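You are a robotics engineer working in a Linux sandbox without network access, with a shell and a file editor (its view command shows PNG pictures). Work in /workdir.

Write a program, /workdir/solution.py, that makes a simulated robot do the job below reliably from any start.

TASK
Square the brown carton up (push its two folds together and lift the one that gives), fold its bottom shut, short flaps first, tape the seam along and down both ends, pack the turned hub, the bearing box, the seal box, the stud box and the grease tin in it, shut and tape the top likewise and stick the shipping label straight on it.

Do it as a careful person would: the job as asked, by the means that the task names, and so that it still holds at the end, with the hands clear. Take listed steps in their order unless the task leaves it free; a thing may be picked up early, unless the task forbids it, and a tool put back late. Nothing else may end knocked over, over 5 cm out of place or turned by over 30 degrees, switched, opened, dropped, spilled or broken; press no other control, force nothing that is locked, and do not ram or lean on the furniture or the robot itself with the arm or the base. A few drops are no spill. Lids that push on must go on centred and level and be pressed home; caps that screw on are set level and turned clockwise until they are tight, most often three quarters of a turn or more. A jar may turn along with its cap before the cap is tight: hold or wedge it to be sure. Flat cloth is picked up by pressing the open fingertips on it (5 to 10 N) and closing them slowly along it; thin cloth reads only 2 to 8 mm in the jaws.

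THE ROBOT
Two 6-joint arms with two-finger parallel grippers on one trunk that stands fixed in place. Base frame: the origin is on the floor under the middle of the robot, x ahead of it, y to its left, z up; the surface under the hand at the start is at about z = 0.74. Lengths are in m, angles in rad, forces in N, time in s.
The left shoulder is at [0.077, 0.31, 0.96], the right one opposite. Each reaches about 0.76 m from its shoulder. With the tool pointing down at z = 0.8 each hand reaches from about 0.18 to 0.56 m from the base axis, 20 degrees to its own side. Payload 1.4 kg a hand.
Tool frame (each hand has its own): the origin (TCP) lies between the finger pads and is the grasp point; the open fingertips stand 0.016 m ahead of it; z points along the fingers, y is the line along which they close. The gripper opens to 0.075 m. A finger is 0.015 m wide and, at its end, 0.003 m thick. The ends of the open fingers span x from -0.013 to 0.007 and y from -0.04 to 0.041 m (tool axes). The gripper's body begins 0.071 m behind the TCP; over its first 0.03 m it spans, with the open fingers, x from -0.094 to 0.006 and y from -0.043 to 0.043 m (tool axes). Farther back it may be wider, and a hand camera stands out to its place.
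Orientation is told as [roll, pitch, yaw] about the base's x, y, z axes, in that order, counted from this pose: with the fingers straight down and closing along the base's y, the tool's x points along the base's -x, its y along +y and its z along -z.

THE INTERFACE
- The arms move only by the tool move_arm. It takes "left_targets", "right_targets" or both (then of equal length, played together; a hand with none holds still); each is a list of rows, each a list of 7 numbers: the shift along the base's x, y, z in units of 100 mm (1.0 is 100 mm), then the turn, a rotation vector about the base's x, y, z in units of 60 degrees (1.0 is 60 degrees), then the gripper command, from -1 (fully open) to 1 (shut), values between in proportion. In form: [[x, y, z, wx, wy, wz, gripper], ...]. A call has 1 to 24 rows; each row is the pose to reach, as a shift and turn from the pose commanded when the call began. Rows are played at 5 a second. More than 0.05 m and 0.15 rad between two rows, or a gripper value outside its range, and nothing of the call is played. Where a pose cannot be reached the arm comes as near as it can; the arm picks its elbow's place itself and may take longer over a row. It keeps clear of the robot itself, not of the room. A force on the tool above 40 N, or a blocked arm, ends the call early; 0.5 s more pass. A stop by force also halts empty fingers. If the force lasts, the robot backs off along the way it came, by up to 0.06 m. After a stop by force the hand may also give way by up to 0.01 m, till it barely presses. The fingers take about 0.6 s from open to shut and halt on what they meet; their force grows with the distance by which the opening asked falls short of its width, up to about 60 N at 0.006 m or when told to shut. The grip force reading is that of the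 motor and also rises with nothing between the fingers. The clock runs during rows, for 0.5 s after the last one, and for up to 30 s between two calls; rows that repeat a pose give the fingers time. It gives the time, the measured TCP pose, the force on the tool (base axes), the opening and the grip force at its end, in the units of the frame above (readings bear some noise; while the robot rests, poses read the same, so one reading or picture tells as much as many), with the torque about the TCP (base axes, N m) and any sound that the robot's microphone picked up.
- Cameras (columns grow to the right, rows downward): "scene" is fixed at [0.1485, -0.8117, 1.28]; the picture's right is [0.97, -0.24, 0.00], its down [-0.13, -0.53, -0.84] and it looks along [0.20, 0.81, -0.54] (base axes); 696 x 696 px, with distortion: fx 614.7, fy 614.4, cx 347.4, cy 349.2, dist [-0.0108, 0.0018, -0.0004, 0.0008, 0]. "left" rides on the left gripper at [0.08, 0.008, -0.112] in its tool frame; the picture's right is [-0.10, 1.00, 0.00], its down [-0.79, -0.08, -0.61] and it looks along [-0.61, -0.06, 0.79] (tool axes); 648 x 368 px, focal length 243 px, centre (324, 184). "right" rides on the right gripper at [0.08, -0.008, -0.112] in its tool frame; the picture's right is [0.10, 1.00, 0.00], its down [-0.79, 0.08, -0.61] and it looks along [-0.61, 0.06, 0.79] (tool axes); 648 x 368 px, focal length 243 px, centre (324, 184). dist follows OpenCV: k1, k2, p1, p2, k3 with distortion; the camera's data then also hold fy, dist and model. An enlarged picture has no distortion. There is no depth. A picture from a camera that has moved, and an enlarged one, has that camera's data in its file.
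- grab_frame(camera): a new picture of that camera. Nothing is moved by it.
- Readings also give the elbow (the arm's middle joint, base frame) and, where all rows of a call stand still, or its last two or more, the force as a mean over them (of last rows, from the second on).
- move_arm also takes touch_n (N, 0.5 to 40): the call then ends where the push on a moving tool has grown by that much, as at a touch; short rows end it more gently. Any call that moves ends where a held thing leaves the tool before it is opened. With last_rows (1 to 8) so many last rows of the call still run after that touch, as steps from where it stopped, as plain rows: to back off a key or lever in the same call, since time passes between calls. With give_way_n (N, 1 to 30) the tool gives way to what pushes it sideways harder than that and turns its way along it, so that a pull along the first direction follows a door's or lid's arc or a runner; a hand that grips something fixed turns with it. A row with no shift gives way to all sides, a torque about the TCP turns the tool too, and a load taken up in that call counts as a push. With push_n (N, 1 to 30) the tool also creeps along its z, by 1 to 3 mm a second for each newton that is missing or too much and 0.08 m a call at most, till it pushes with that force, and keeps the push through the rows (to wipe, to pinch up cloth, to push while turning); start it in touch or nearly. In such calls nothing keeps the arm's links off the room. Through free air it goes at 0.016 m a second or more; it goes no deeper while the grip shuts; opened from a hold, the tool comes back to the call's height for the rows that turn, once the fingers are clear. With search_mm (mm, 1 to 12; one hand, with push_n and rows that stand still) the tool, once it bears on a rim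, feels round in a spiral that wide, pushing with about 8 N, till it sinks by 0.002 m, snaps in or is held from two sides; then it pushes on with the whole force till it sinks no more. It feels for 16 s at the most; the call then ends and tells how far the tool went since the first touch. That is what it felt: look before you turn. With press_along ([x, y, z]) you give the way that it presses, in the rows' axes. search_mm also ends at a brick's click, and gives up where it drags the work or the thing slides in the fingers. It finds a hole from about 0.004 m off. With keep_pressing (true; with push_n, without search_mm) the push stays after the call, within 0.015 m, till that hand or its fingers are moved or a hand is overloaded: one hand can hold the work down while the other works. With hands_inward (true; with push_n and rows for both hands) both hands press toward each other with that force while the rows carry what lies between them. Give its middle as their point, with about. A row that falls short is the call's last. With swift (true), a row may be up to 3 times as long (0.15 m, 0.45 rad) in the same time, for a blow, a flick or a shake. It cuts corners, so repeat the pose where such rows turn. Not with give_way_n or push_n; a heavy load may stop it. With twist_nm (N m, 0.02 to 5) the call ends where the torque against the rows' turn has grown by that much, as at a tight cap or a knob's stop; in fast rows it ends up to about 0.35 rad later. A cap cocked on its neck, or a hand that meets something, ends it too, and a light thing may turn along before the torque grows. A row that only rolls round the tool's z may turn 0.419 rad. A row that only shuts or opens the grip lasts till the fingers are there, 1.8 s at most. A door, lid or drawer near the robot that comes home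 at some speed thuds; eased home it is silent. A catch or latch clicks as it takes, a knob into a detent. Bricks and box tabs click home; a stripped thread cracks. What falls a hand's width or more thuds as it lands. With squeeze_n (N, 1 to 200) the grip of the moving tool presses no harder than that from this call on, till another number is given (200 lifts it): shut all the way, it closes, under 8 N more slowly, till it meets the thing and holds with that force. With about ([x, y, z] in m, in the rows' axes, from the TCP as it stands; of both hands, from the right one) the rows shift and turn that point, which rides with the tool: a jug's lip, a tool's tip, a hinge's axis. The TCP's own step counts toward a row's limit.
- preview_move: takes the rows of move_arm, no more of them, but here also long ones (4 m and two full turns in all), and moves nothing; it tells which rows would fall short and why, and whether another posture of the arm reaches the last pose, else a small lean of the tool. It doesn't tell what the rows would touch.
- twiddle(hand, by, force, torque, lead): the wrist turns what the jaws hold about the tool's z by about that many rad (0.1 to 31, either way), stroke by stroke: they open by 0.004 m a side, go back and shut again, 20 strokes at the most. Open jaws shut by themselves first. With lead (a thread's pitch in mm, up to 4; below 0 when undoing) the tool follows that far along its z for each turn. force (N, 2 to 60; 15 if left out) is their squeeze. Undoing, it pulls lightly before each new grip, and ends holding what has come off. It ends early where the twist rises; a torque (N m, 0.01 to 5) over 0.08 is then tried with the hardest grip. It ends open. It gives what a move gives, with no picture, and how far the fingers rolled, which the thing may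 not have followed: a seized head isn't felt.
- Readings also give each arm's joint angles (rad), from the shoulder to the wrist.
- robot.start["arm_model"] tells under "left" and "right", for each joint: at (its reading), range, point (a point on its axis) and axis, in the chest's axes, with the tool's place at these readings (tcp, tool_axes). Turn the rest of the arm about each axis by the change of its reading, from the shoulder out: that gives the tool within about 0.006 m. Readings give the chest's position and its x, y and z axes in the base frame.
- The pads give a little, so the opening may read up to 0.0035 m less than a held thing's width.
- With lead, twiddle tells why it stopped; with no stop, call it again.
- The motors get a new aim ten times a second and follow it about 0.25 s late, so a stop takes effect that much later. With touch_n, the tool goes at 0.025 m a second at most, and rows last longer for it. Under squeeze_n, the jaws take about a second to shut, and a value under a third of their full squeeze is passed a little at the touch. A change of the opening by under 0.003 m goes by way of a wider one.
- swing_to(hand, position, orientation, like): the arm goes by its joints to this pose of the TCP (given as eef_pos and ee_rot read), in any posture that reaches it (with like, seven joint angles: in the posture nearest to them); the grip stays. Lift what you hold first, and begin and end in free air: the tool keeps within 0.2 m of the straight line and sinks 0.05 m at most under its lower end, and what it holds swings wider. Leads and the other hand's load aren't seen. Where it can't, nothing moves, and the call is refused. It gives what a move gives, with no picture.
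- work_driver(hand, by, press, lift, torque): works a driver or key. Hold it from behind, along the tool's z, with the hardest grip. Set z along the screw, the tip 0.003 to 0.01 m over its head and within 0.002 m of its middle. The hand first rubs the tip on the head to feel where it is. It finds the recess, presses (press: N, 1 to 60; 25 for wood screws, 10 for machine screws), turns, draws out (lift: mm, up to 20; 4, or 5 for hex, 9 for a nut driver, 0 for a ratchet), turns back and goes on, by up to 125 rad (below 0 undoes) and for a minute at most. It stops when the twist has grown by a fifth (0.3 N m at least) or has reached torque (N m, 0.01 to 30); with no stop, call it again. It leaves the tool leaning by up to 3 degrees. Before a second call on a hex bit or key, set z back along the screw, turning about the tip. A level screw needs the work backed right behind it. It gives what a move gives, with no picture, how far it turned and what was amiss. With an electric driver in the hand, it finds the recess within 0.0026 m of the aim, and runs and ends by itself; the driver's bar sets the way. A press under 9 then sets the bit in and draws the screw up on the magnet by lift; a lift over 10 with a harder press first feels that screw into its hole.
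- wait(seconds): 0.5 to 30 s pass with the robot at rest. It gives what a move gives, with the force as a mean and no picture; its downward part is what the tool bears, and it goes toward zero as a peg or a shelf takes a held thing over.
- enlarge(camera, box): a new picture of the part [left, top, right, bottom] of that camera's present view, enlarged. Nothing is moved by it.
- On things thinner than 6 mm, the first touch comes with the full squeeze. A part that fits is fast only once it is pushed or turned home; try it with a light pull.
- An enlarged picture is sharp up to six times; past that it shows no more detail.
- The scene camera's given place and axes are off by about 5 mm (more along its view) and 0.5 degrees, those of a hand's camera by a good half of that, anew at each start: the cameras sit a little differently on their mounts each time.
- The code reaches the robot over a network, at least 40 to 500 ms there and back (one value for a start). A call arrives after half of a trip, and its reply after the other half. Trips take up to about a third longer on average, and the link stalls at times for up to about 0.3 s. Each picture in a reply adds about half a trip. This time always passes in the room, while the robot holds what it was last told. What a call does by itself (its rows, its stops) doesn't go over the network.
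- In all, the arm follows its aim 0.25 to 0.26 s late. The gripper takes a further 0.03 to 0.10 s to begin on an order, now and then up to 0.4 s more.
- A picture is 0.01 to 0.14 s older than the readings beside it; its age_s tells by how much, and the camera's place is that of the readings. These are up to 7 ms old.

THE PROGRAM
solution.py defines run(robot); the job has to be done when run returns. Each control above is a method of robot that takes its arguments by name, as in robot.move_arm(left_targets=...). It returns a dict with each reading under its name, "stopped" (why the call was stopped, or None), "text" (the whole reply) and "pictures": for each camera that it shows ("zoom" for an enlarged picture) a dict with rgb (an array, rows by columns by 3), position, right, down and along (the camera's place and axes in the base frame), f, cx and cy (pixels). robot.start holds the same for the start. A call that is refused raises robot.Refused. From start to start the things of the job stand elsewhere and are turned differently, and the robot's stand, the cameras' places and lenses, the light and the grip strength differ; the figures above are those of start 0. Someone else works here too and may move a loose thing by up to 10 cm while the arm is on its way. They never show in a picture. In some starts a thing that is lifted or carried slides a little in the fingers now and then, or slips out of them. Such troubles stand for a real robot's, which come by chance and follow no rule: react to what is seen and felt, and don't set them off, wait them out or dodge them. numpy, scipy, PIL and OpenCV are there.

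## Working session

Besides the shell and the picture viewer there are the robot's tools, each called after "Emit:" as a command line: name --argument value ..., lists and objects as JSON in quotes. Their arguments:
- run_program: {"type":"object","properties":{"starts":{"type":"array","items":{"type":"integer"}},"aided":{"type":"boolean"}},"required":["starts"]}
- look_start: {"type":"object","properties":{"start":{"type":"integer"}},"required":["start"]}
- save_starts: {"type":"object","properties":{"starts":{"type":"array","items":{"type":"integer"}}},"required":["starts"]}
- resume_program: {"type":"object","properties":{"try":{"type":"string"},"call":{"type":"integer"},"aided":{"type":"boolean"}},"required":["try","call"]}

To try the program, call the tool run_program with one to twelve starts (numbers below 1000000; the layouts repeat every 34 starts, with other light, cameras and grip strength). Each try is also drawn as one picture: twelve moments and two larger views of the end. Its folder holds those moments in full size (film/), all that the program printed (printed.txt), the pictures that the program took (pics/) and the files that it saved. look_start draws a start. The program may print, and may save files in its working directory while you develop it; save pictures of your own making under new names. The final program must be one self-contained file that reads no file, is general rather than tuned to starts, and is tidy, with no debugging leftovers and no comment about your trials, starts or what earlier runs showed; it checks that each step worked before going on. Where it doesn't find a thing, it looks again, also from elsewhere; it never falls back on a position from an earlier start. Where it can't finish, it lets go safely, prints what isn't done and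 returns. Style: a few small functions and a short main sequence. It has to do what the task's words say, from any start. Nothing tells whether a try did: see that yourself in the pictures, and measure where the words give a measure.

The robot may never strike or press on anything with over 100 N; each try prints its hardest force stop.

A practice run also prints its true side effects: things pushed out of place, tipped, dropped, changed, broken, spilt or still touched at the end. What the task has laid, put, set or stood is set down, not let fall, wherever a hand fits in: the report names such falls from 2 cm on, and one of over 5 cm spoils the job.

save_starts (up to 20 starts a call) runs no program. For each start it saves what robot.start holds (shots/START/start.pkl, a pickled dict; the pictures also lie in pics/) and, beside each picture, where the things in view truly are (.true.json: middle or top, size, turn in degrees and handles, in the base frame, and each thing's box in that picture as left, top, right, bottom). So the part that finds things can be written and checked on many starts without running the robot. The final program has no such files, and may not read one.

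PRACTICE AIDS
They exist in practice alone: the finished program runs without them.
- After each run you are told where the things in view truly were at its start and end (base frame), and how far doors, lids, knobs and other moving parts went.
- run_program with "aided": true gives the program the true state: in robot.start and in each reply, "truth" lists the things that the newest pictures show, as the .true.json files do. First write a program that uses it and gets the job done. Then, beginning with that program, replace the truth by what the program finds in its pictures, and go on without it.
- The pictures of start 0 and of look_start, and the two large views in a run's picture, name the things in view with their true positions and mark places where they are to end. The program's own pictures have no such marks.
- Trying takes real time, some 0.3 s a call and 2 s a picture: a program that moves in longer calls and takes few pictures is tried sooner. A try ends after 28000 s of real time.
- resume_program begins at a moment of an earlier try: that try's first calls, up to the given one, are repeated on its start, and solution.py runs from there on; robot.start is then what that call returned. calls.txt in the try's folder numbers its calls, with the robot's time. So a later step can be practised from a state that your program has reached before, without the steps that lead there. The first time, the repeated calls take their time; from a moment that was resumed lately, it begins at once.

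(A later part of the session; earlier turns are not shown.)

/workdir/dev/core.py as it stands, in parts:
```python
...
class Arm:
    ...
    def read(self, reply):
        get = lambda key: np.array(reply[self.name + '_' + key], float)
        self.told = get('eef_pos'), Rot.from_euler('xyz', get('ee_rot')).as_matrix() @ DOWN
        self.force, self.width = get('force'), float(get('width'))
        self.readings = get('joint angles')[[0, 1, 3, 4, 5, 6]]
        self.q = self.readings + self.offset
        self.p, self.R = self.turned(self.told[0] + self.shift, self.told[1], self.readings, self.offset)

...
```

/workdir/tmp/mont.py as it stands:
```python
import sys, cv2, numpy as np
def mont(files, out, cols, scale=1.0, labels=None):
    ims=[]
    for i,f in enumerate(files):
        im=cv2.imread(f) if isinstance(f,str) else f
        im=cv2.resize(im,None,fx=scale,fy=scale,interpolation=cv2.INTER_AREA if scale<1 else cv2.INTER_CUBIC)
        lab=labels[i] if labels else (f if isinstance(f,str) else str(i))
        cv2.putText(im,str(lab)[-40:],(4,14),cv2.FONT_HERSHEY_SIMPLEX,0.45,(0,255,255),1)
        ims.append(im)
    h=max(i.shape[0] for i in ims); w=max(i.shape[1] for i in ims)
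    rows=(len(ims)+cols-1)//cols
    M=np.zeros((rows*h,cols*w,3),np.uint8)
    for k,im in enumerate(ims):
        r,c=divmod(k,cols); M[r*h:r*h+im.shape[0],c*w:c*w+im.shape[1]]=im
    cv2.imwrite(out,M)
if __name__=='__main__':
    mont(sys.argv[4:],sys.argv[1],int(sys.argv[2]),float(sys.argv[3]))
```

```bash
cd /workdir; for d in runs/06[4-9]_* runs/07*_*; do n=${d##*start}; echo "$(basename $d) L$((n%34)) $(grep -E '^=====' $d/trace.txt | tail -1 | cut -c7-40) $(grep -h 'FAIL' $d/trace.txt | cut -c6-110)"; done; cat tmp/c1.py tmp/off.py; sed -n 1,60p tmp/p2.py
```

```text
064_start171 L1 tape t=357.40 cpu 31 23:08:43 FAIL tape Stuck('could not tape the seam') [('until', 1226)]
064_start175 L5 long2 t=1656.50 cpu 85 23:32:25 FAIL long2 Stuck('could not fold the long flaps') [('until', 1226)]
064_start179 L9 short t=297.40 cpu 40 23:08:21 FAIL short Stuck('could not move the carton') [('until', 1221), ('<lambda>', 1533), ('fold_short', 1459),
064_start181 L11 end t=1227.70 cpu 68 23:26:39 
064_start183 L13 pack t=594.10 cpu 41 23:13:43 FAIL pack Stuck('the turned hub is not to be seen') [('until', 1221), ('<lambda>', 1964), ('pack_good', 1
064_start184 L14 stand t=260.70 cpu 22 23:06:52 FAIL stand Stuck('could not turn the carton over') [('roll_over', 1417), ('until', 1226)]
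064_start185 L15 pack t=921.80 cpu 52 23:22:22 FAIL pack Upset('right hand out of reach, approached as far as the arm can') [('until', 1225), ('see_cart
064_start186 L16 square t=112.00 cpu 24 23:02:47 FAIL square Stuck('could not square the carton up') [('until', 1226)]
064_start188 L18 tape t=528.70 cpu 50 23:12:35 FAIL tape Stuck('the tape gun is not to be seen') [('until', 1221), ('step', 1752), ('take_gun', 1600), (
064_start189 L19 tape t=548.40 cpu 40 23:12:10 FAIL tape Stuck('could not tape the seam') [('until', 1226)]
064_start190 L20 pack t=803.50 cpu 66 23:17:50 FAIL pack Stuck('could not move the carton') [('until', 1221), ('<lambda>', 1964), ('pack_good', 1951), (
064_start193 L23 short2 t=2068.70 cpu 142 23:35:18 FAIL short2 Stuck('could not fold the short flaps') [('until', 1226)]
065_start204 L0 tape2 t=1118.90 cpu 72 00:34:26 FAIL tape2 Stuck('could not move the carton') [('until', 1251), ('step', 1804), ('fold_longs', 1571), ('u
065_start211 L7 tape t=383.40 cpu 32 00:23:14 FAIL tape Stuck('the tape gun is not to be seen') [('until', 1251), ('step', 1807), ('take_gun', 1654), (
065_start212 L8 tape t=531.50 cpu 38 00:24:52 FAIL tape Stuck('could not move the tape gun') [('until', 1251), ('step', 1811), ('move_gun', 1708), ('un
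065_start229 L25 end t=1340.30 cpu 78 00:38:44 
066_start204 L0  
067_start206 L2 room t=41.00 cpu 11 01:10:38 FAIL room Stuck('could not move the stud box aside') [('stow', 2091), ('until', 1273)]
067_start208 L4 short t=427.60 cpu 55 01:18:21 FAIL short Stuck('the carton is not to be seen') [('until', 1268), ('<lambda>', 1586), ('fold_short', 151
067_start210 L6 tape t=587.70 cpu 56 01:20:36 FAIL tape Stuck('could not tape the seam') [('until', 1273)]
067_start220 L16 short t=412.30 cpu 41 01:17:24 FAIL short Stuck('could not move the carton') [('until', 1268), ('<lambda>', 1586), ('fold_short', 1512),
067_start221 L17 tape t=406.30 cpu 33 01:17:33 FAIL tape Stuck('could not tape the seam') [('until', 1273)]
067_start230 L26 tape t=396.10 cpu 35 01:16:31 FAIL tape Stuck('could not tape the seam') [('until', 1273)]
067_start231 L27 short t=421.80 cpu 42 01:17:09 FAIL short Stuck('could not move the carton') [('until', 1268), ('<lambda>', 1586), ('fold_short', 1512),
067_start233 L29 tape2 t=1239.80 cpu 79 01:29:37 FAIL tape2 Stuck('could not tape the seam') [('until', 1273)]
067_start234 L30 end t=1346.80 cpu 68 01:31:51 
067_start235 L31 tape2 t=1087.70 cpu 76 01:28:43 FAIL tape2 Stuck('could not tape the seam') [('until', 1273)]
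067_start236 L32 tape t=379.00 cpu 45 01:17:24 FAIL tape Stuck('could not tape the seam') [('until', 1273)]
067_start237 L33 end t=1613.60 cpu 77 01:35:24 
068_start238 L0 tape t=409.60 cpu 40 02:10:45 FAIL tape Stuck('could not move the tape gun') [('until', 1274), ('step', 1822), ('move_gun', 1727), ('un
068_start240 L2 pack t=825.50 cpu 67 02:20:05 FAIL pack Stuck('the turned hub is out of reach') [('until', 1274), ('<lambda>', 2070), ('pack_good', 205
068_start242 L4 room t=42.90 cpu 11 02:03:11 FAIL room Stuck('the stud box is out of reach') [('stow', 2088), ('until', 1274), ('<lambda>', 2088), ('s
068_start244 L6 room t=42.60 cpu 11 02:01:13 FAIL room Stuck('could not move the tape gun') [('move_gun', 1727), ('until', 1279)]
068_start254 L16 end t=1390.40 cpu 69 02:29:09 
068_start255 L17 end t=1758.90 cpu 136 02:36:36 
068_start262 L24 tape t=666.00 cpu 86 02:15:02 FAIL tape Stuck('could not tape the seam') [('until', 1279)]
068_start264 L26 short2 t=1548.20 cpu 116 02:29:43 FAIL short2 Stuck('could not fold the short flaps') [('until', 1279)]
068_start265 L27 end t=1774.00 cpu 97 02:35:15 
068_start267 L29 end t=1756.10 cpu 76 02:35:36 
068_start269 L31 pack t=805.00 cpu 69 02:17:40 FAIL pack Stuck('could not spread the short flaps') [('until', 1274), ('<lambda>', 2070), ('pack_good', 2
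068_start270 L32 end t=1580.90 cpu 110 02:34:03 
069_start269 L31  FAIL pack Stuck('could not pack the turned hub') [('until', 1298)]
070_start269 L31  
071_start264 L26 end t=2085.80 cpu 19 04:46:30 
072_start272 L0 end t=1215.90 cpu 80 05:22:21 
072_start274 L2 pack t=867.80 cpu 78 05:13:20 FAIL pack Stuck('could not pack the grease tin') [('until', 1298)]
072_start276 L4 room t=46.00 cpu 12 04:55:34 FAIL room Stuck('could not move the stud box aside') [('stow', 2178), ('until', 1298)]
072_start282 L10 end t=1283.50 cpu 84 05:22:38 
072_start284 L12 pack t=630.10 cpu 47 05:09:45 FAIL pack Stuck('could not pack the grease tin') [('until', 1298)]
072_start288 L16 home t=1323.50 cpu 66 05:23:38 FAIL home Stuck('the tape gun is out of reach') [('move_gun', 1809), ('until', 1293), ('<lambda>', 1809),
072_start289 L17 end t=1258.20 cpu 90 05:21:37 
072_start290 L18 end t=1990.00 cpu 112 05:30:51 
072_start293 L21 square t=258.10 cpu 60 05:00:08 FAIL square Stuck('could not square the carton up') [('until', 1298)]
072_start294 L22 stand t=281.20 cpu 38 05:00:32 FAIL stand Stuck('the carton is not to be seen') [('roll_over', 1502), ('until', 1293), ('step', 1500), (
072_start299 L27 end t=1959.70 cpu 87 05:30:17 
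072_start303 L31 end t=1370.90 cpu 101 05:24:23 
exec(open('/workdir/tmp/off.py').read())
def ck(start,name):
    fs=sorted(glob.glob('/workdir/ckpt/%d_*.pkl'%start),key=os.path.getmtime)
    for f in fs[::-1]:
        n,state,errors,arms,start0=pickle.load(open(f,'rb'))
        if n==name: break
    class Rb: start=start0
    rig=Rig(Rb); rig.eyes.learn(errors,[])
    for n,v in state.items(): setattr(rig,n,thaw(v))
    for a,d in zip(rig.arms,arms): vars(a).update({n:thaw(v) for n,v in d.items()})
    return rig
def thaw(v):
    return {k: thaw(x) for k, x in v.items()} if isinstance(v, dict) else v[1] if v[0] == 'v' else Spot(*v[1:]) if v[0] == 'Spot' else tuple(map(thaw, v[1:])) if v[0] == 'T' else globals()[v[0]](*map(thaw, v[1:]))
import sys,pickle,os,json,time,glob
for f in ('core','eyes','rig','shapes','look','see')+tuple(os.environ.get('PARTS','box tape goods label plan').split()): exec(open('/workdir/dev/%s.py'%f).read())
np.set_printoptions(precision=3,suppress=True,linewidth=200)
log=check_carton=check_spot=lambda *a:None
def wrap(d,p): return (d+p/2)%p-p/2
EDGES=[.22,.22,.37,.32,.27,.32,.32,.27,.32,.22,.27,.27,.27,.22,.22,.32,.22,.32,.27,.22,.32,.22,.32,.27,.32,.32,.27,.27,.32,.32,.32,.27,.27,.27]
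import re,collections
KNOWN={}
for _d in sorted(glob.glob('/workdir/runs/0[5-9]*_start*')):
    try: _m=re.findall(r'^table \[(.*)\] \[(.*)\]',open(_d+'/trace.txt').read(),re.M)
    except OSError: continue
    if _m: KNOWN[int(_d.split('start')[1])%34]=[float(x) for x in (_m[-1][0]+' '+_m[-1][1]).split()]
for _i,_v in KNOWN.items(): EDGES[_i]=_v[0]
def truth(i):
    T={}
    for c in ('scene','left','right'): T.update({v['name']:v for v in json.load(open('/workdir/shots/%d/pics/000_%s.true.json'%(i,c)))['things']})
    for d in glob.glob('/workdir/runs/047_start%d/survey.pkl'%(i+34)): T.update(pickle.load(open(d,'rb'))[2])
    return T
def layout(i):
    st=pickle.load(open('/workdir/shots/%d/start.pkl'%i,'rb'))
    class Rb: start=st
    rig=Rig(Rb); T=truth(i); rig.goods={}; e=EDGES[i]
    if 'brown carton' in T: c=T['brown carton']; base=Spot(c['centre'],c['yaw'])
    else:
        c=T['brown carton back wall']['centre']; base=Spot((c[0],c[1]+.15),-90)
    note_carton(rig,flat_carton(base))
    g=T.get('red tape gun'); note_gun(rig,Spot(g['centre'],g['yaw']) if g else Spot((base.at[0]+.04,base.at[1]-.39),5)); rig.gun_home=rig.gun
    l=T['shipping label']; note_label(rig,Spot(l['centre'],wrap(l['yaw']+90,180)))
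    for k in GOODS:
        if k in T: note_good(rig,k,Spot(T[k]['centre'],T[k]['yaw']))
    rig.low,rig.high=vec(e,-.95),vec(e+(.34 if i==0 else .38 if i==10 else .42),.35)
    if i in KNOWN: rig.high=vec(*KNOWN[i][2:])
    rig.blocks['table'] = Block(vec(rig.low[0] + 0.4, 0, TABLE - 0.1), np.eye(3), vec(0.4, 1, 0.1))
    rig.blocks['leaflet'] = Block(vec(rig.high[0] + 0.145, 0, TABLE + 0.1), turn(Y, 20), vec(0.1, 1, 0.18))
    return rig
exec(open('tmp/off.py').read())
import multiprocessing as mp
def one(i):
    global log
    out=[]; log=lambda *a: out.append(' '.join(map(str,a)))
    rig=layout(i); t=time.time()
    rig.rest=gun_rest(rig); note_gun(rig,rig.rest); out.clear()
    zones=plan_stations(rig)
    pickle.dump(([(s.at,s.heading) for s in (rig.rest,rig.opening,rig.folding,rig.taping)],[tuple(z) for z in zones]),open('tmp/plan_%d.pkl'%i,'wb'))
    for k in GOODS: rig.blocks.pop(k,None)
    note_carton(rig,both_ends_up(rig.taping)[1].bent(range(4),90)); s,e=labelling_station(rig)
    return '%d %.2f %s lab %.2f,%.2f,%.0f e%.2f %.0fs'%(i,rig.low[0],' '.join(out)[5:],*s.at[:2],s.heading,e,time.time()-t) if s.off(rig.taping)>.001 or e<.06 else '%d %.2f %s %.0fs'%(i,rig.low[0],' '.join(out)[5:],time.time()-t)
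if __name__=='__main__':
    ids=list(map(int,sys.argv[1:])) or range(34)
    with mp.Pool(2) as p:
        for r in p.imap(one,ids): print(r.replace('0.','.'),flush=True)
```

```bash
cd /workdir; for d in runs/06[4-9]_* runs/07*_*; do grep -q 'move slide' $d/trace.txt && { echo "== $d"; grep -E '^(move slide|# (stud|seal|bear|grea|turn))' $d/trace.txt | grep -A2 'move slide' | grep -v '^--' | cut -c1-90 | head -24; }; done; grep -n -A22 'move slide' runs/072_start274/trace.txt | sed -n 1,24p | cut -c1-150
```

```text
== runs/065_start204
move slide left turned hub [ 0.273 -0.231  0.74 ] 50.0 0.07
# turned h 0.299,-0.278,-8 err 1,-2,0
# turned h 0.278,-0.232,-8 err 1,-1,0
== runs/067_start206
move slide left stud box [0.551 0.077 0.74 ] 25.0 0.07
# stud box 0.553,0.030,89 err 7,2,1
# stud box 0.561,0.070,89 err 8,3,1
== runs/067_start208
move slide right stud box [ 0.626 -0.159  0.74 ] 25.0 0.05
# stud box 0.625,-0.267,93 err 6,-2,0
# stud box 0.628,-0.158,94 err 3,-5,1
== runs/068_start240
move slide left stud box [0.546 0.078 0.74 ] 25.0 0.07
# stud box 0.546,0.029,89 err 0,1,1
# stud box 0.555,0.072,89 err 1,3,1
move slide left stud box [0.505 0.072 0.74 ] 25.0 0.07
# stud box 0.554,0.070,89 err 0,1,1
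# stud box 0.517,0.070,89 err 1,0,1
move slide left turned hub [0.627 0.195 0.74 ] 25.0 0.07
# turned h 0.626,0.143,-6 err 1,1,-0
# turned h 0.619,0.201,-7 err 2,1,-0
move slide left turned hub [0.619 0.251 0.74 ] 25.0 0.07
# turned h 0.618,0.201,-8 err 1,1,-0
# turned h 0.625,0.249,-7 err 1,1,0
move slide left turned hub [0.625 0.299 0.74 ] 25.0 0.07
# turned h 0.625,0.250,-8 err 1,2,0
# turned h 0.614,0.304,-7 err 1,3,-0
move slide left turned hub [0.614 0.354 0.74 ] 25.0 0.07
# turned h 0.613,0.303,-6 err 0,2,-0
# turned h 0.601,0.357,-7 err 0,3,-0
move slide left turned hub [0.551 0.357 0.74 ] 25.0 0.07
# turned h 0.600,0.356,-8 err -1,2,0
# turned h 0.559,0.357,-7 err 0,3,0
move slide left turned hub [0.509 0.357 0.74 ] 25.0 0.07
# turned h 0.559,0.355,-6 err 0,1,0
# turned h 0.496,0.353,-7 err 0,3,0
== runs/068_start242
move slide right stud box [ 0.516 -0.268  0.74 ] 25.0 -0.02
== runs/068_start262
move slide left stud box [0.475 0.046 0.74 ] 25.0 0.07
# stud box 0.499,0.004,82 err -1,0,-0
# stud box 0.484,0.036,82 err 0,1,-0
== runs/072_start274
move slide left stud box [0.549 0.075 0.74 ] 25.0 0.07
# stud box 0.549,0.026,89 err 3,-2,1
# stud box 0.555,0.063,90 err 5,0,2
move slide left grease tin [0.513 0.075 0.74 ] 50.0 0.07
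# grease t 0.516,-0.003,-8 err 11,-1,0
# grease t 0.517,-0.004,-7 err 12,-2,-0
move slide left grease tin [0.517 0.076 0.74 ] 50.0 0.07
# grease t 0.516,-0.002,-8 err 11,0,0
# grease t 0.517,-0.003,-7 err 12,-1,-0
move slide left grease tin [0.517 0.047 0.74 ] 50.0 0.07
# grease t 0.516,-0.002,-8 err 11,0,0
# grease t 0.517,-0.003,-9 err 11,-1,-0
move slide left grease tin [0.517 0.047 0.74 ] 50.0 0.07
# grease t 0.516,-0.002,-8 err 10,0,0
# grease t 0.517,-0.003,-6 err 11,-1,-0
move slide left grease tin [0.517 0.047 0.74 ] 50.0 0.07
# grease t 0.516,-0.002,-8 err 10,0,-0
# grease t 0.516,-0.003,-9 err 11,-2,-0
move slide left grease tin [0.516 0.047 0.74 ] 50.0 0.07
# grease t 0.515,-0.002,-8 err 10,-1,-0
# grease t 0.516,-0.003,-9 err 11,-2,0
move slide left grease tin [0.516 0.047 0.74 ] 50.0 0.07
# grease t 0.516,-0.002,-8 err 11,-1,0
# grease t 0.516,-0.002,-9 err 11,0,-0
== runs/072_start276
move slide right stud box [ 0.636 -0.386  0.74 ] 25.0 0.0
# stud box 0.625,-0.265,92 err 6,0,-1
# stud box 0.645,-0.383,93 err 10,-2,1
move slide right stud box [ 0.656 -0.503  0.74 ] 40.0 0.0
# stud box 0.637,-0.384,89 err 2,-3,-3
# stud box 0.668,-0.499,94 err 5,-4,1
move slide right stud box [ 0.676 -0.589  0.74 ] 50.0 0.07
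# stud box 0.668,-0.498,94 err 5,-3,1
# stud box 0.667,-0.501,99 err 3,-4,6
move slide right stud box [ 0.675 -0.591  0.74 ] 50.0 0.07
# stud box 0.668,-0.500,94 err 4,-3,1
move slide right stud box [ 0.674 -0.56   0.74 ] 50.0 0.07
# stud box 0.670,-0.501,95 err 4,-4,1
move slide right stud box [ 0.675 -0.56   0.74 ] 50.0 0.07
# stud box 0.670,-0.500,95 err 4,-2,1
# stud box 0.671,-0.502,94 err 5,-4,0
== runs/072_start284
move slide right grease tin [ 0.346 -0.833  0.74 ] 40.0 -0.0
# grease t 0.346,-0.753,-8 err 8,-768,0
move slide right grease tin [ 0.346 -0.833  0.74 ] 40.0 -0.0
# grease t 0.349,-0.757,-7 err 11,-772,0
move slide right grease tin [ 0.349 -0.837  0.74 ] 40.0 -0.0
# grease t 0.328,-0.786,-7 err -10,-801,0
# grease t 0.355,-0.770,-8 err 17,-785,-0
move slide right grease tin [ 0.315 -0.84   0.74 ] 25.0 0.05
# grease t 0.356,-0.770,-8 err 18,-785,-0
# grease t 0.342,-0.750,-8 err 4,-765,-0
move slide right grease tin [ 0.343 -0.84   0.74 ] 40.0 -0.0
# grease t 0.347,-0.769,-8 err 9,-784,-0
move slide right grease tin [ 0.347 -0.819  0.74 ] 25.0 0.04
# grease t 0.359,-0.789,-9 err 21,-804,0
87:move slide left stud box [0.549 0.075 0.74 ] 25.0 0.07
88-L t160 at 550,26,810 e 1,2,2 d 0,-1,0 F -4,2,1 w0.0 c7/1 
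89-find [ 0.549  0.026 89.022] score 0.75 q 0.55
90-# stud box 0.549,0.026,89 err 3,-2,1
91-L t163 at 551,26,783 e 2,0,3 d 0,-1,0 F 4,-1,0 w0.0 c8/1 
92-L t164 at 549,26,778 e 0,1,-2 d 0,0,0 F -1,0,0 w0.0 c6/1 
93-L t165 at 550,25,781 e 1,0,1 d 0,0,0 F -3,1,0 w0.0 c7/1 
94-L t166 at 549,25,780 e 0,0,0 d 0,0,0 F 1,0,0 w0.0 c7/1 
95-L t168 at 547,26,774 e -3,1,6 d 0,1,0 F -2,1,8 w0.0 c41/4 
96-L t171 at 553,65,774 e 4,-10,6 d -1,-1,-1 F 2,-3,7 w0.0 c52/8 
97-shot 107 slid 
98-L t175 at 543,71,820 e -6,-4,-8 d 0,1,-1 F 1,0,0 w0.0 c4/1 
99-find [ 0.555  0.063 89.638] score 0.74 q 0.55
100-# stud box 0.555,0.063,90 err 5,0,2
101-move left stud box 46 0.03
102-L t179 at 546,94,818 e -1,0,-5 d 0,1,0 F -4,0,0 w71.7 c4/0 
103-find [ 0.553  0.06  88.298] score 0.78 q 0.45
104-# stud box 0.553,0.060,88 err 3,-3,0
105-L t182 at 555,48,784 e -1,-1,1 d 0,0,0 F -2,0,-1 w71.7 c4/0 
106-L t183 at 556,47,766 e 0,-2,13 d -1,0,0 F -4,3,5 w71.7 c15/0 
107-L t184 at 554,46,760 e -2,-3,7 d -1,0,-1 F -4,2,6 w71.4 c19/1 
108-L t186 at 553,46,755 e -3,-3,2 d -1,1,-1 F -5,4,7 w71.3 c20/1 
109-L t187 at 554,48,754 e -2,-1,2 d -1,1,0 F -9,5,7 w71.2 c21/2 
--
```

```bash
cd /workdir; grep -E 'shot .* slid' runs/072_start27[46]/trace.txt | cut -c1-60; cat tmp/g4.py; cat tmp/vis.py | head -40
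```

```text
runs/072_start274/trace.txt:shot 107 slid 
runs/072_start274/trace.txt:shot 869 slid bbf=90 fbf=90 lbf=
runs/072_start274/trace.txt:shot 881 slid bbf=90 fbf=90 lbf=
runs/072_start274/trace.txt:shot 893 slid bbf=90 fbf=90 lbf=
runs/072_start274/trace.txt:shot 904 slid bbf=90 fbf=90 lbf=
runs/072_start274/trace.txt:shot 916 slid bbf=90 fbf=90 lbf=
runs/072_start274/trace.txt:shot 927 slid bbf=90 fbf=90 lbf=
runs/072_start274/trace.txt:shot 939 slid bbf=90 fbf=90 lbf=
runs/072_start274/trace.txt:shot 950 slid bbf=90 fbf=90 lbf=
runs/072_start274/trace.txt:shot 960 slid bbf=90 fbf=90 lbf=
runs/072_start276/trace.txt:shot 131 slid 
runs/072_start276/trace.txt:shot 143 slid 
runs/072_start276/trace.txt:shot 157 slid 
runs/072_start276/trace.txt:shot 202 slid 
exec(open('tmp/off.py').read())
import multiprocessing as mp
def one(i):
    global log, take_good, set_down, slide_good, see_carton, until
    out=[]; log=lambda *a: None
    i,seed=i%34,i//34; rig=layout(i); t=time.time(); rn=np.random.RandomState(1000*seed+i)
    if seed:
        rig.low=rig.low+rn.normal(0,.004,2)
        for k in list(rig.goods): note_good(rig,k,Spot(rig.goods[k].at+rn.normal(0,.004,3),rig.goods[k].heading+rn.normal(0,2)))
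        k=rn.choice(list(rig.goods))
        for _ in range(50):
            s=Spot(rig.goods[k].at+rn.uniform(.05,.1)*turn(Z,rn.uniform(0,360))@X,rig.goods[k].heading)
            if clearance([s.block(GOODS[k])],rig.others((k,'table')))>.01 and len(within(s.at[None],rig.low+.04,rig.high-.04)): note_good(rig,k,s); break
    st,zones=pickle.load(open('tmp/plan_%d.pkl'%i,'rb')); rest,rig.opening,rig.folding,rig.taping=[Spot(*s) for s in st]; zones=[Block(*z) for z in zones]
    note_gun(rig,rest)
    def take_good(rig,arm,name,spot,lean):
        rig.cur=name; out.append('%s%s%d%s'%(name[:2],arm.name[0].upper(),lean,'' if name in ROUND else 's%d'%wrap(spot.heading-rig.goods[name].heading,90)))
    def set_down(rig,arm,place=None): note_good(rig,rig.cur,place); out[-1]+='>%d,%d'%tuple(place.at[:2]*100)
    def slide_good(rig,name):
        arm,faced,goal,ease=slide_way(rig,name); out.append('%sSLIDE%s l%d e%.2f>%d,%d'%(name[:2],arm.name[0],np.degrees(np.arccos(-faced[2,2])),ease,*goal.at[:2]*100))
        if ease<-.03: raise Stuck(name)
        note_good(rig,name,goal)
    try:
        stow(rig,zones); out.append('| %.0fs |'%(time.time()-t)); t=time.time()
        note_carton(rig,both_ends_up(rig.folding)[1].bent((1,3),-50))
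        for name in [n for n in BERTHS if n in rig.goods]:
            for k in range(7):
                if hand_over(rig,rig.right,name,BERTHS[name].leans): out.append('(%d)'%taking(rig,rig.right,name,BERTHS[name].leans)[1]); break
            else: out.append('FAIL')
            del rig.goods[name], rig.blocks[name]
    except Stuck as e: out.append('STUCK %s'%e)
    return '%d %.2f %s %.0fs'%(i+34*seed,rig.low[0],' '.join(out),time.time()-t)
if __name__=='__main__':
    with mp.Pool(2) as p:
        for r in p.imap(one,list(map(int,sys.argv[1:])) or range(34)): print(r,flush=True)
import sys,pickle,os,json,time,glob
for f in ('core','eyes','rig','shapes','look','see'): exec(open('/workdir/dev/%s.py'%f).read())
np.set_printoptions(precision=3,suppress=True,linewidth=200)
def draw(view,solids,reach=3,k=2):
    im=cv2.resize(view.rgb[:,:,::-1],None,fx=k,fy=k,interpolation=cv2.INTER_CUBIC)
    hulls=[ConvexHull(p) for p,_ in solids]
    mix,pixel,normal,inner,outer=contour(view,solids,hulls)
    _,found,_,clear=find_edges(view,solids,hulls,reach)
    for p,f,c in zip(pixel,found,clear):
        ok=c>.3 and np.linalg.norm(p-f)<1.5
        cv2.circle(im,tuple(int(v*8) for v in ((p+.5)*k-.5)),10,(0,255,0) if ok else (0,0,255),-1,cv2.LINE_AA,3)
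    return im
def grid(ims,cols,out='/workdir/tmp/a.png',scale=1):
    ims=[cv2.resize(i,None,fx=scale,fy=scale,interpolation=cv2.INTER_AREA) for i in ims]
    h=max(i.shape[0] for i in ims); w=max(i.shape[1] for i in ims)
    big=np.zeros((h*-(-len(ims)//cols),w*cols,3),np.uint8)
    for n,i in enumerate(ims): big[n//cols*h:n//cols*h+i.shape[0],n%cols*w:n%cols*w+i.shape[1]]=i
    cv2.imwrite(out,big)
def loadpic(png):
    d=json.load(open(png[:-4]+'.json')); d['rgb']=cv2.imread(png)[:,:,::-1].copy(); return d
```

```bash
cd /workdir; ls runs/072_start274/pics | grep -E '^86[5-9]|^87[0-2]' | grep png; ls runs/072_start276/pics | grep -E '^(157|131|14[0-9]|15[0-6])' | grep png;  python3 tmp/mont.py tmp/a.png 2 0.7 runs/072_start274/pics/869_zoom.png runs/072_start276/pics/157_zoom.png runs/072_start276/pics/000_scene.png runs/072_start274/pics/000_scene.png; grep -A14 'move slide left grease' runs/072_start274/trace.txt | sed -n 1,14p | cut -c1-120; grep -A14 'move slide right stud box . 0.676' runs/072_start276/trace.txt | cut -c1-120
```

```text
869_zoom.png
871_zoom.png
872_left.png
131_zoom.png
143_zoom.png
146_zoom.png
147_right.png
149_zoom.png
150_right.png
157_zoom.png
move slide left grease tin [0.513 0.075 0.74 ] 50.0 0.07
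R t1384 at 363,-357,1020 e 3,2,0 d 0,0,0 F 2,1,2 w74.8 c9/2 
L t1388 at 514,-5,810 e 1,1,4 d 0,0,0 F 0,-1,2 w0.3 c6/1 
find [ 0.516 -0.003 -7.95 ] score 0.82 q 0.55
# grease t 0.516,-0.003,-8 err 11,-1,0
L t1390 at 514,-2,778 e -2,1,0 d 0,0,0 F -1,1,1 w0.3 c3/1 
L t1391 at 516,-3,779 e 0,0,1 d 0,0,0 F -1,0,0 w0.3 c3/1 
L t1394 at 517,-3,770 e 2,0,4 d 0,0,0 F -1,0,6 w0.3 c53/8 
L t1397 at 503,83,744 e -10,8,-22 d 2,4,0 F 1,-2,2 w0.3 c24/4 
shot 869 slid bbf=90 fbf=90 lbf=90 ltf=-34 lw=88 rtf=-47
L t1401 at 514,75,822 e 1,0,-4 d 0,0,0 F 0,0,-1 w0.3 c5/1 
find [ 0.517 -0.004 -7.065] score 0.56 q 0.50
# grease t 0.517,-0.004,-7 err 12,-2,-0
move slide left grease tin [0.517 0.076 0.74 ] 50.0 0.07
move slide right stud box [ 0.676 -0.589  0.74 ] 50.0 0.07
R t211 at 667,-500,804 e -1,-1,-4 d 0,0,0 F 2,-1,-1 w0.2 c9/3 
find [ 0.668 -0.498 94.334] score 0.86 q 0.38
# stud box 0.668,-0.498,94 err 5,-3,1
R t213 at 670,-499,788 e 2,-2,8 d 0,-1,0 F 1,-2,0 w0.2 c19/3 
R t214 at 667,-498,778 e -1,0,-2 d 0,0,0 F -4,1,1 w0.2 c15/3 
R t215 at 667,-497,779 e 0,1,-1 d 0,0,0 F -1,1,-1 w0.2 c14/3 
R t217 at 670,-498,771 e 3,0,3 d 0,0,0 F -1,0,5 w0.2 c72/12 
R t221 at 658,-577,745 e -18,11,-23 d 2,5,0 F -3,4,4 w0.2 c37/5 
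shot 157 slid 
R t225 at 675,-587,817 e -1,2,-11 d 0,1,0 F -1,0,-2 w0.2 c8/2 
find [ 0.667 -0.501 98.917] score 0.86 q 0.32
# stud box 0.667,-0.501,99 err 3,-4,6
move slide right stud box [ 0.675 -0.591  0.74 ] 50.0 0.07
R t231 at 666,-501,804 e -1,0,-4 d 1,0,0 F 3,-1,0 w0.2 c8/2 
```

View /workdir/tmp/a.png

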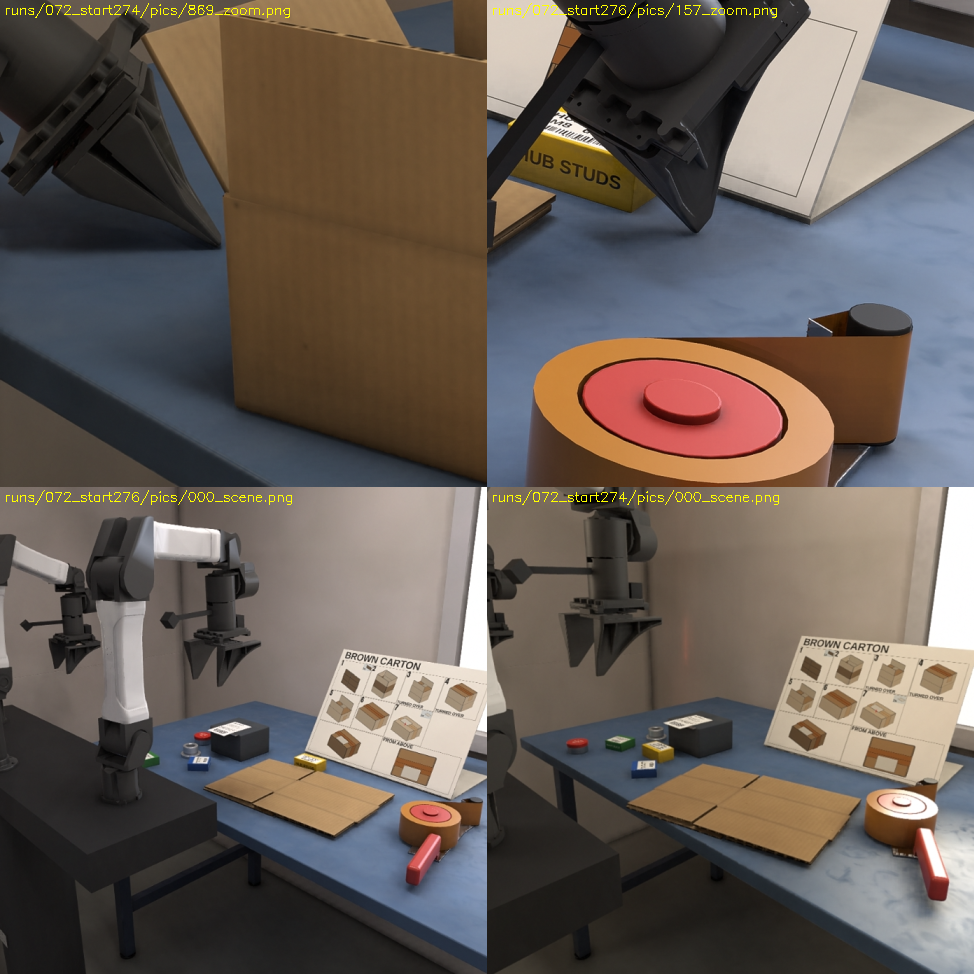

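```bash
cd /workdir; python3 - <<'E'
import glob,re
for d in sorted(glob.glob('runs/072_*')+glob.glob('runs/068_*')):
    L=open(d+'/trace.txt').read().split('\n')
    for i,l in enumerate(L):
        if ' steady' in l and l.startswith('shot'):
            g=[re.findall(r'-?\d+',x.split(']')[0]) for x in L[i:i+45] if x.startswith('gun [')][:9]
            print(d[5:], ' | '.join('%s,%s'%(x[0],x[2]) for x in g))
E
```

```text
068_start240 -129,-4 | -127,-14 | -115,-13 | -112,-15 | -112,-27 | -113,-38 | -112,-47 | -114,-58 | -118,-57
068_start240 -130,-1 | -126,-13 | -118,-11 | -114,-13 | -114,-27 | -114,-38 | -112,-48 | -113,-58 | -116,-54
068_start254 -129,-1 | -125,-13 | -119,-15 | -115,-14 | -115,-24 | -115,-37 | -115,-47 | -115,-62 | -119,-58
068_start254 -130,-3 | -125,-13 | -121,-14 | -119,-15 | -119,-26 | -120,-37 | -119,-49 | -119,-58 | -122,-56
068_start255 -130,-2 | -125,-13 | -114,-10 | -111,-14 | -111,-26 | -111,-37 | -111,-47 | -113,-60 | -117,-58
068_start255 -129,-1 | -125,-13 | -113,-10 | -111,-12 | -112,-28 | -111,-38 | -112,-49 | -113,-58 | -117,-56
068_start264 -129,-1 | -125,-12 | -110,-10 | -108,-17 | -108,-27 | -108,-37 | -108,-46 | -109,-62 | -112,-56
068_start265 -129,-1 | -126,-13 | -115,-13 | -112,-13 | -112,-24 | -113,-37 | -109,-47 | -110,-61 | -113,-59
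068_start265 -130,-2 | -126,-13 | -116,-13 | -115,-15 | -115,-25 | -116,-37 | -116,-47 | -117,-58 | -120,-55
068_start267 -129,-2 | -126,-13 | -98,-5 | -97,-9 | -97,-23 | -97,-37 | -97,-51 | -99,-67 | -102,-61
068_start267 -128,-1 | -126,-12 | -121,-15 | -115,-14 | -115,-24 | -116,-38 | -113,-46 | -113,-59 | -116,-53
068_start267 -131,-2 | -126,-12 | -117,-12 | -115,-15 | -115,-26 | -115,-38 | -115,-48 | -117,-59 | -121,-56
068_start269 -130,-2 | -125,-13 | -115,-11 | -112,-13 | -113,-27 | -113,-37 | -112,-49 | -112,-58 | -115,-52
068_start270 -127,0 | -125,-13 | -101,-7 | -92,-8 | -93,-25 | -93,-38 | -92,-48 | -94,-67 | -97,-59
068_start270 -130,-2 | -125,-13 | -115,-9 | -112,-11 | -113,-28 | -113,-38 | -112,-47 | -114,-60 | -118,-57
068_start270 -129,-1 | -126,-13 | -114,-11 | -112,-12 | -112,-28 | -113,-39 | -113,-47 | -114,-58 | -117,-56
072_start272 -129,-2 | -124,-12 | -113,-11 | -111,-13 | -111,-23 | -111,-37 | -111,-51 | -114,-62 | -119,-58
072_start272 -130,-2 | -124,-13 | -114,-12 | -113,-13 | -112,-25 | -112,-37 | -112,-48 | -115,-61 | -119,-57
072_start274 -130,-0 | -127,-12 | -117,-12 | -115,-12 | -115,-28 | -115,-39 | -115,-47 | -116,-59 | -120,-55
072_start282 -130,-1 | -126,-13 | -120,-13 | -115,-13 | -115,-27 | -115,-38 | -113,-48 | -114,-59 | -117,-56
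072_start282 -129,-1 | -125,-14 | -122,-15 | -119,-15 | -120,-27 | -120,-36 | -120,-47 | -121,-58 | -123,-56
072_start284 -130,-2 | -126,-13 | -112,-10 | -110,-12 | -110,-26 | -110,-36 | -110,-49 | -112,-62 | -116,-60
072_start288 -129,-1 | -125,-13 | -114,-6 | -78,4 | -61,5 | -51,3 | -29,-6 | 6,-20
072_start288 -129,-1 | -125,-13 | -116,-14 | -114,-14 | -114,-25 | -114,-38 | -114,-49 | -115,-60 | -119,-58
072_start288 -130,-2 | -125,-14 | -114,-7 | -68,13 | -58,4
072_start289 -129,-1 | -127,-13 | -114,-12 | -111,-13 | -111,-26 | -112,-37 | -112,-48 | -113,-60 | -117,-57
072_start289 -129,-1 | -126,-12 | -113,-11 | -111,-14 | -111,-29 | -112,-38 | -111,-47 | -113,-59 | -116,-56
072_start290 -130,-1 | -126,-13 | -111,-11 | -109,-14 | -110,-27 | -109,-36 | -110,-47 | -112,-60 | -116,-59
072_start290 -128,-1 | -124,-14 | -106,-8 | -104,-11 | -104,-27 | -104,-38 | -104,-50 | -107,-58 | -111,-56
072_start299 -129,-2 | -126,-13 | -116,-12 | -110,-13 | -110,-24 | -110,-37 | -111,-51 | -112,-61 | -116,-58
072_start299 -131,-3 | -126,-12 | -116,-12 | -115,-15 | -115,-26 | -116,-37 | -116,-49 | -118,-60 | -121,-56
072_start303 -128,-2 | -125,-13 | -114,-10 | -112,-14 | -113,-27 | -113,-38 | -112,-48 | -112,-59 | -115,-52
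072_start303 -130,-2 | -125,-13 | -112,-10 | -111,-13 | -111,-28 | -111,-37 | -111,-47 | -112,-59 | -115,-56
```

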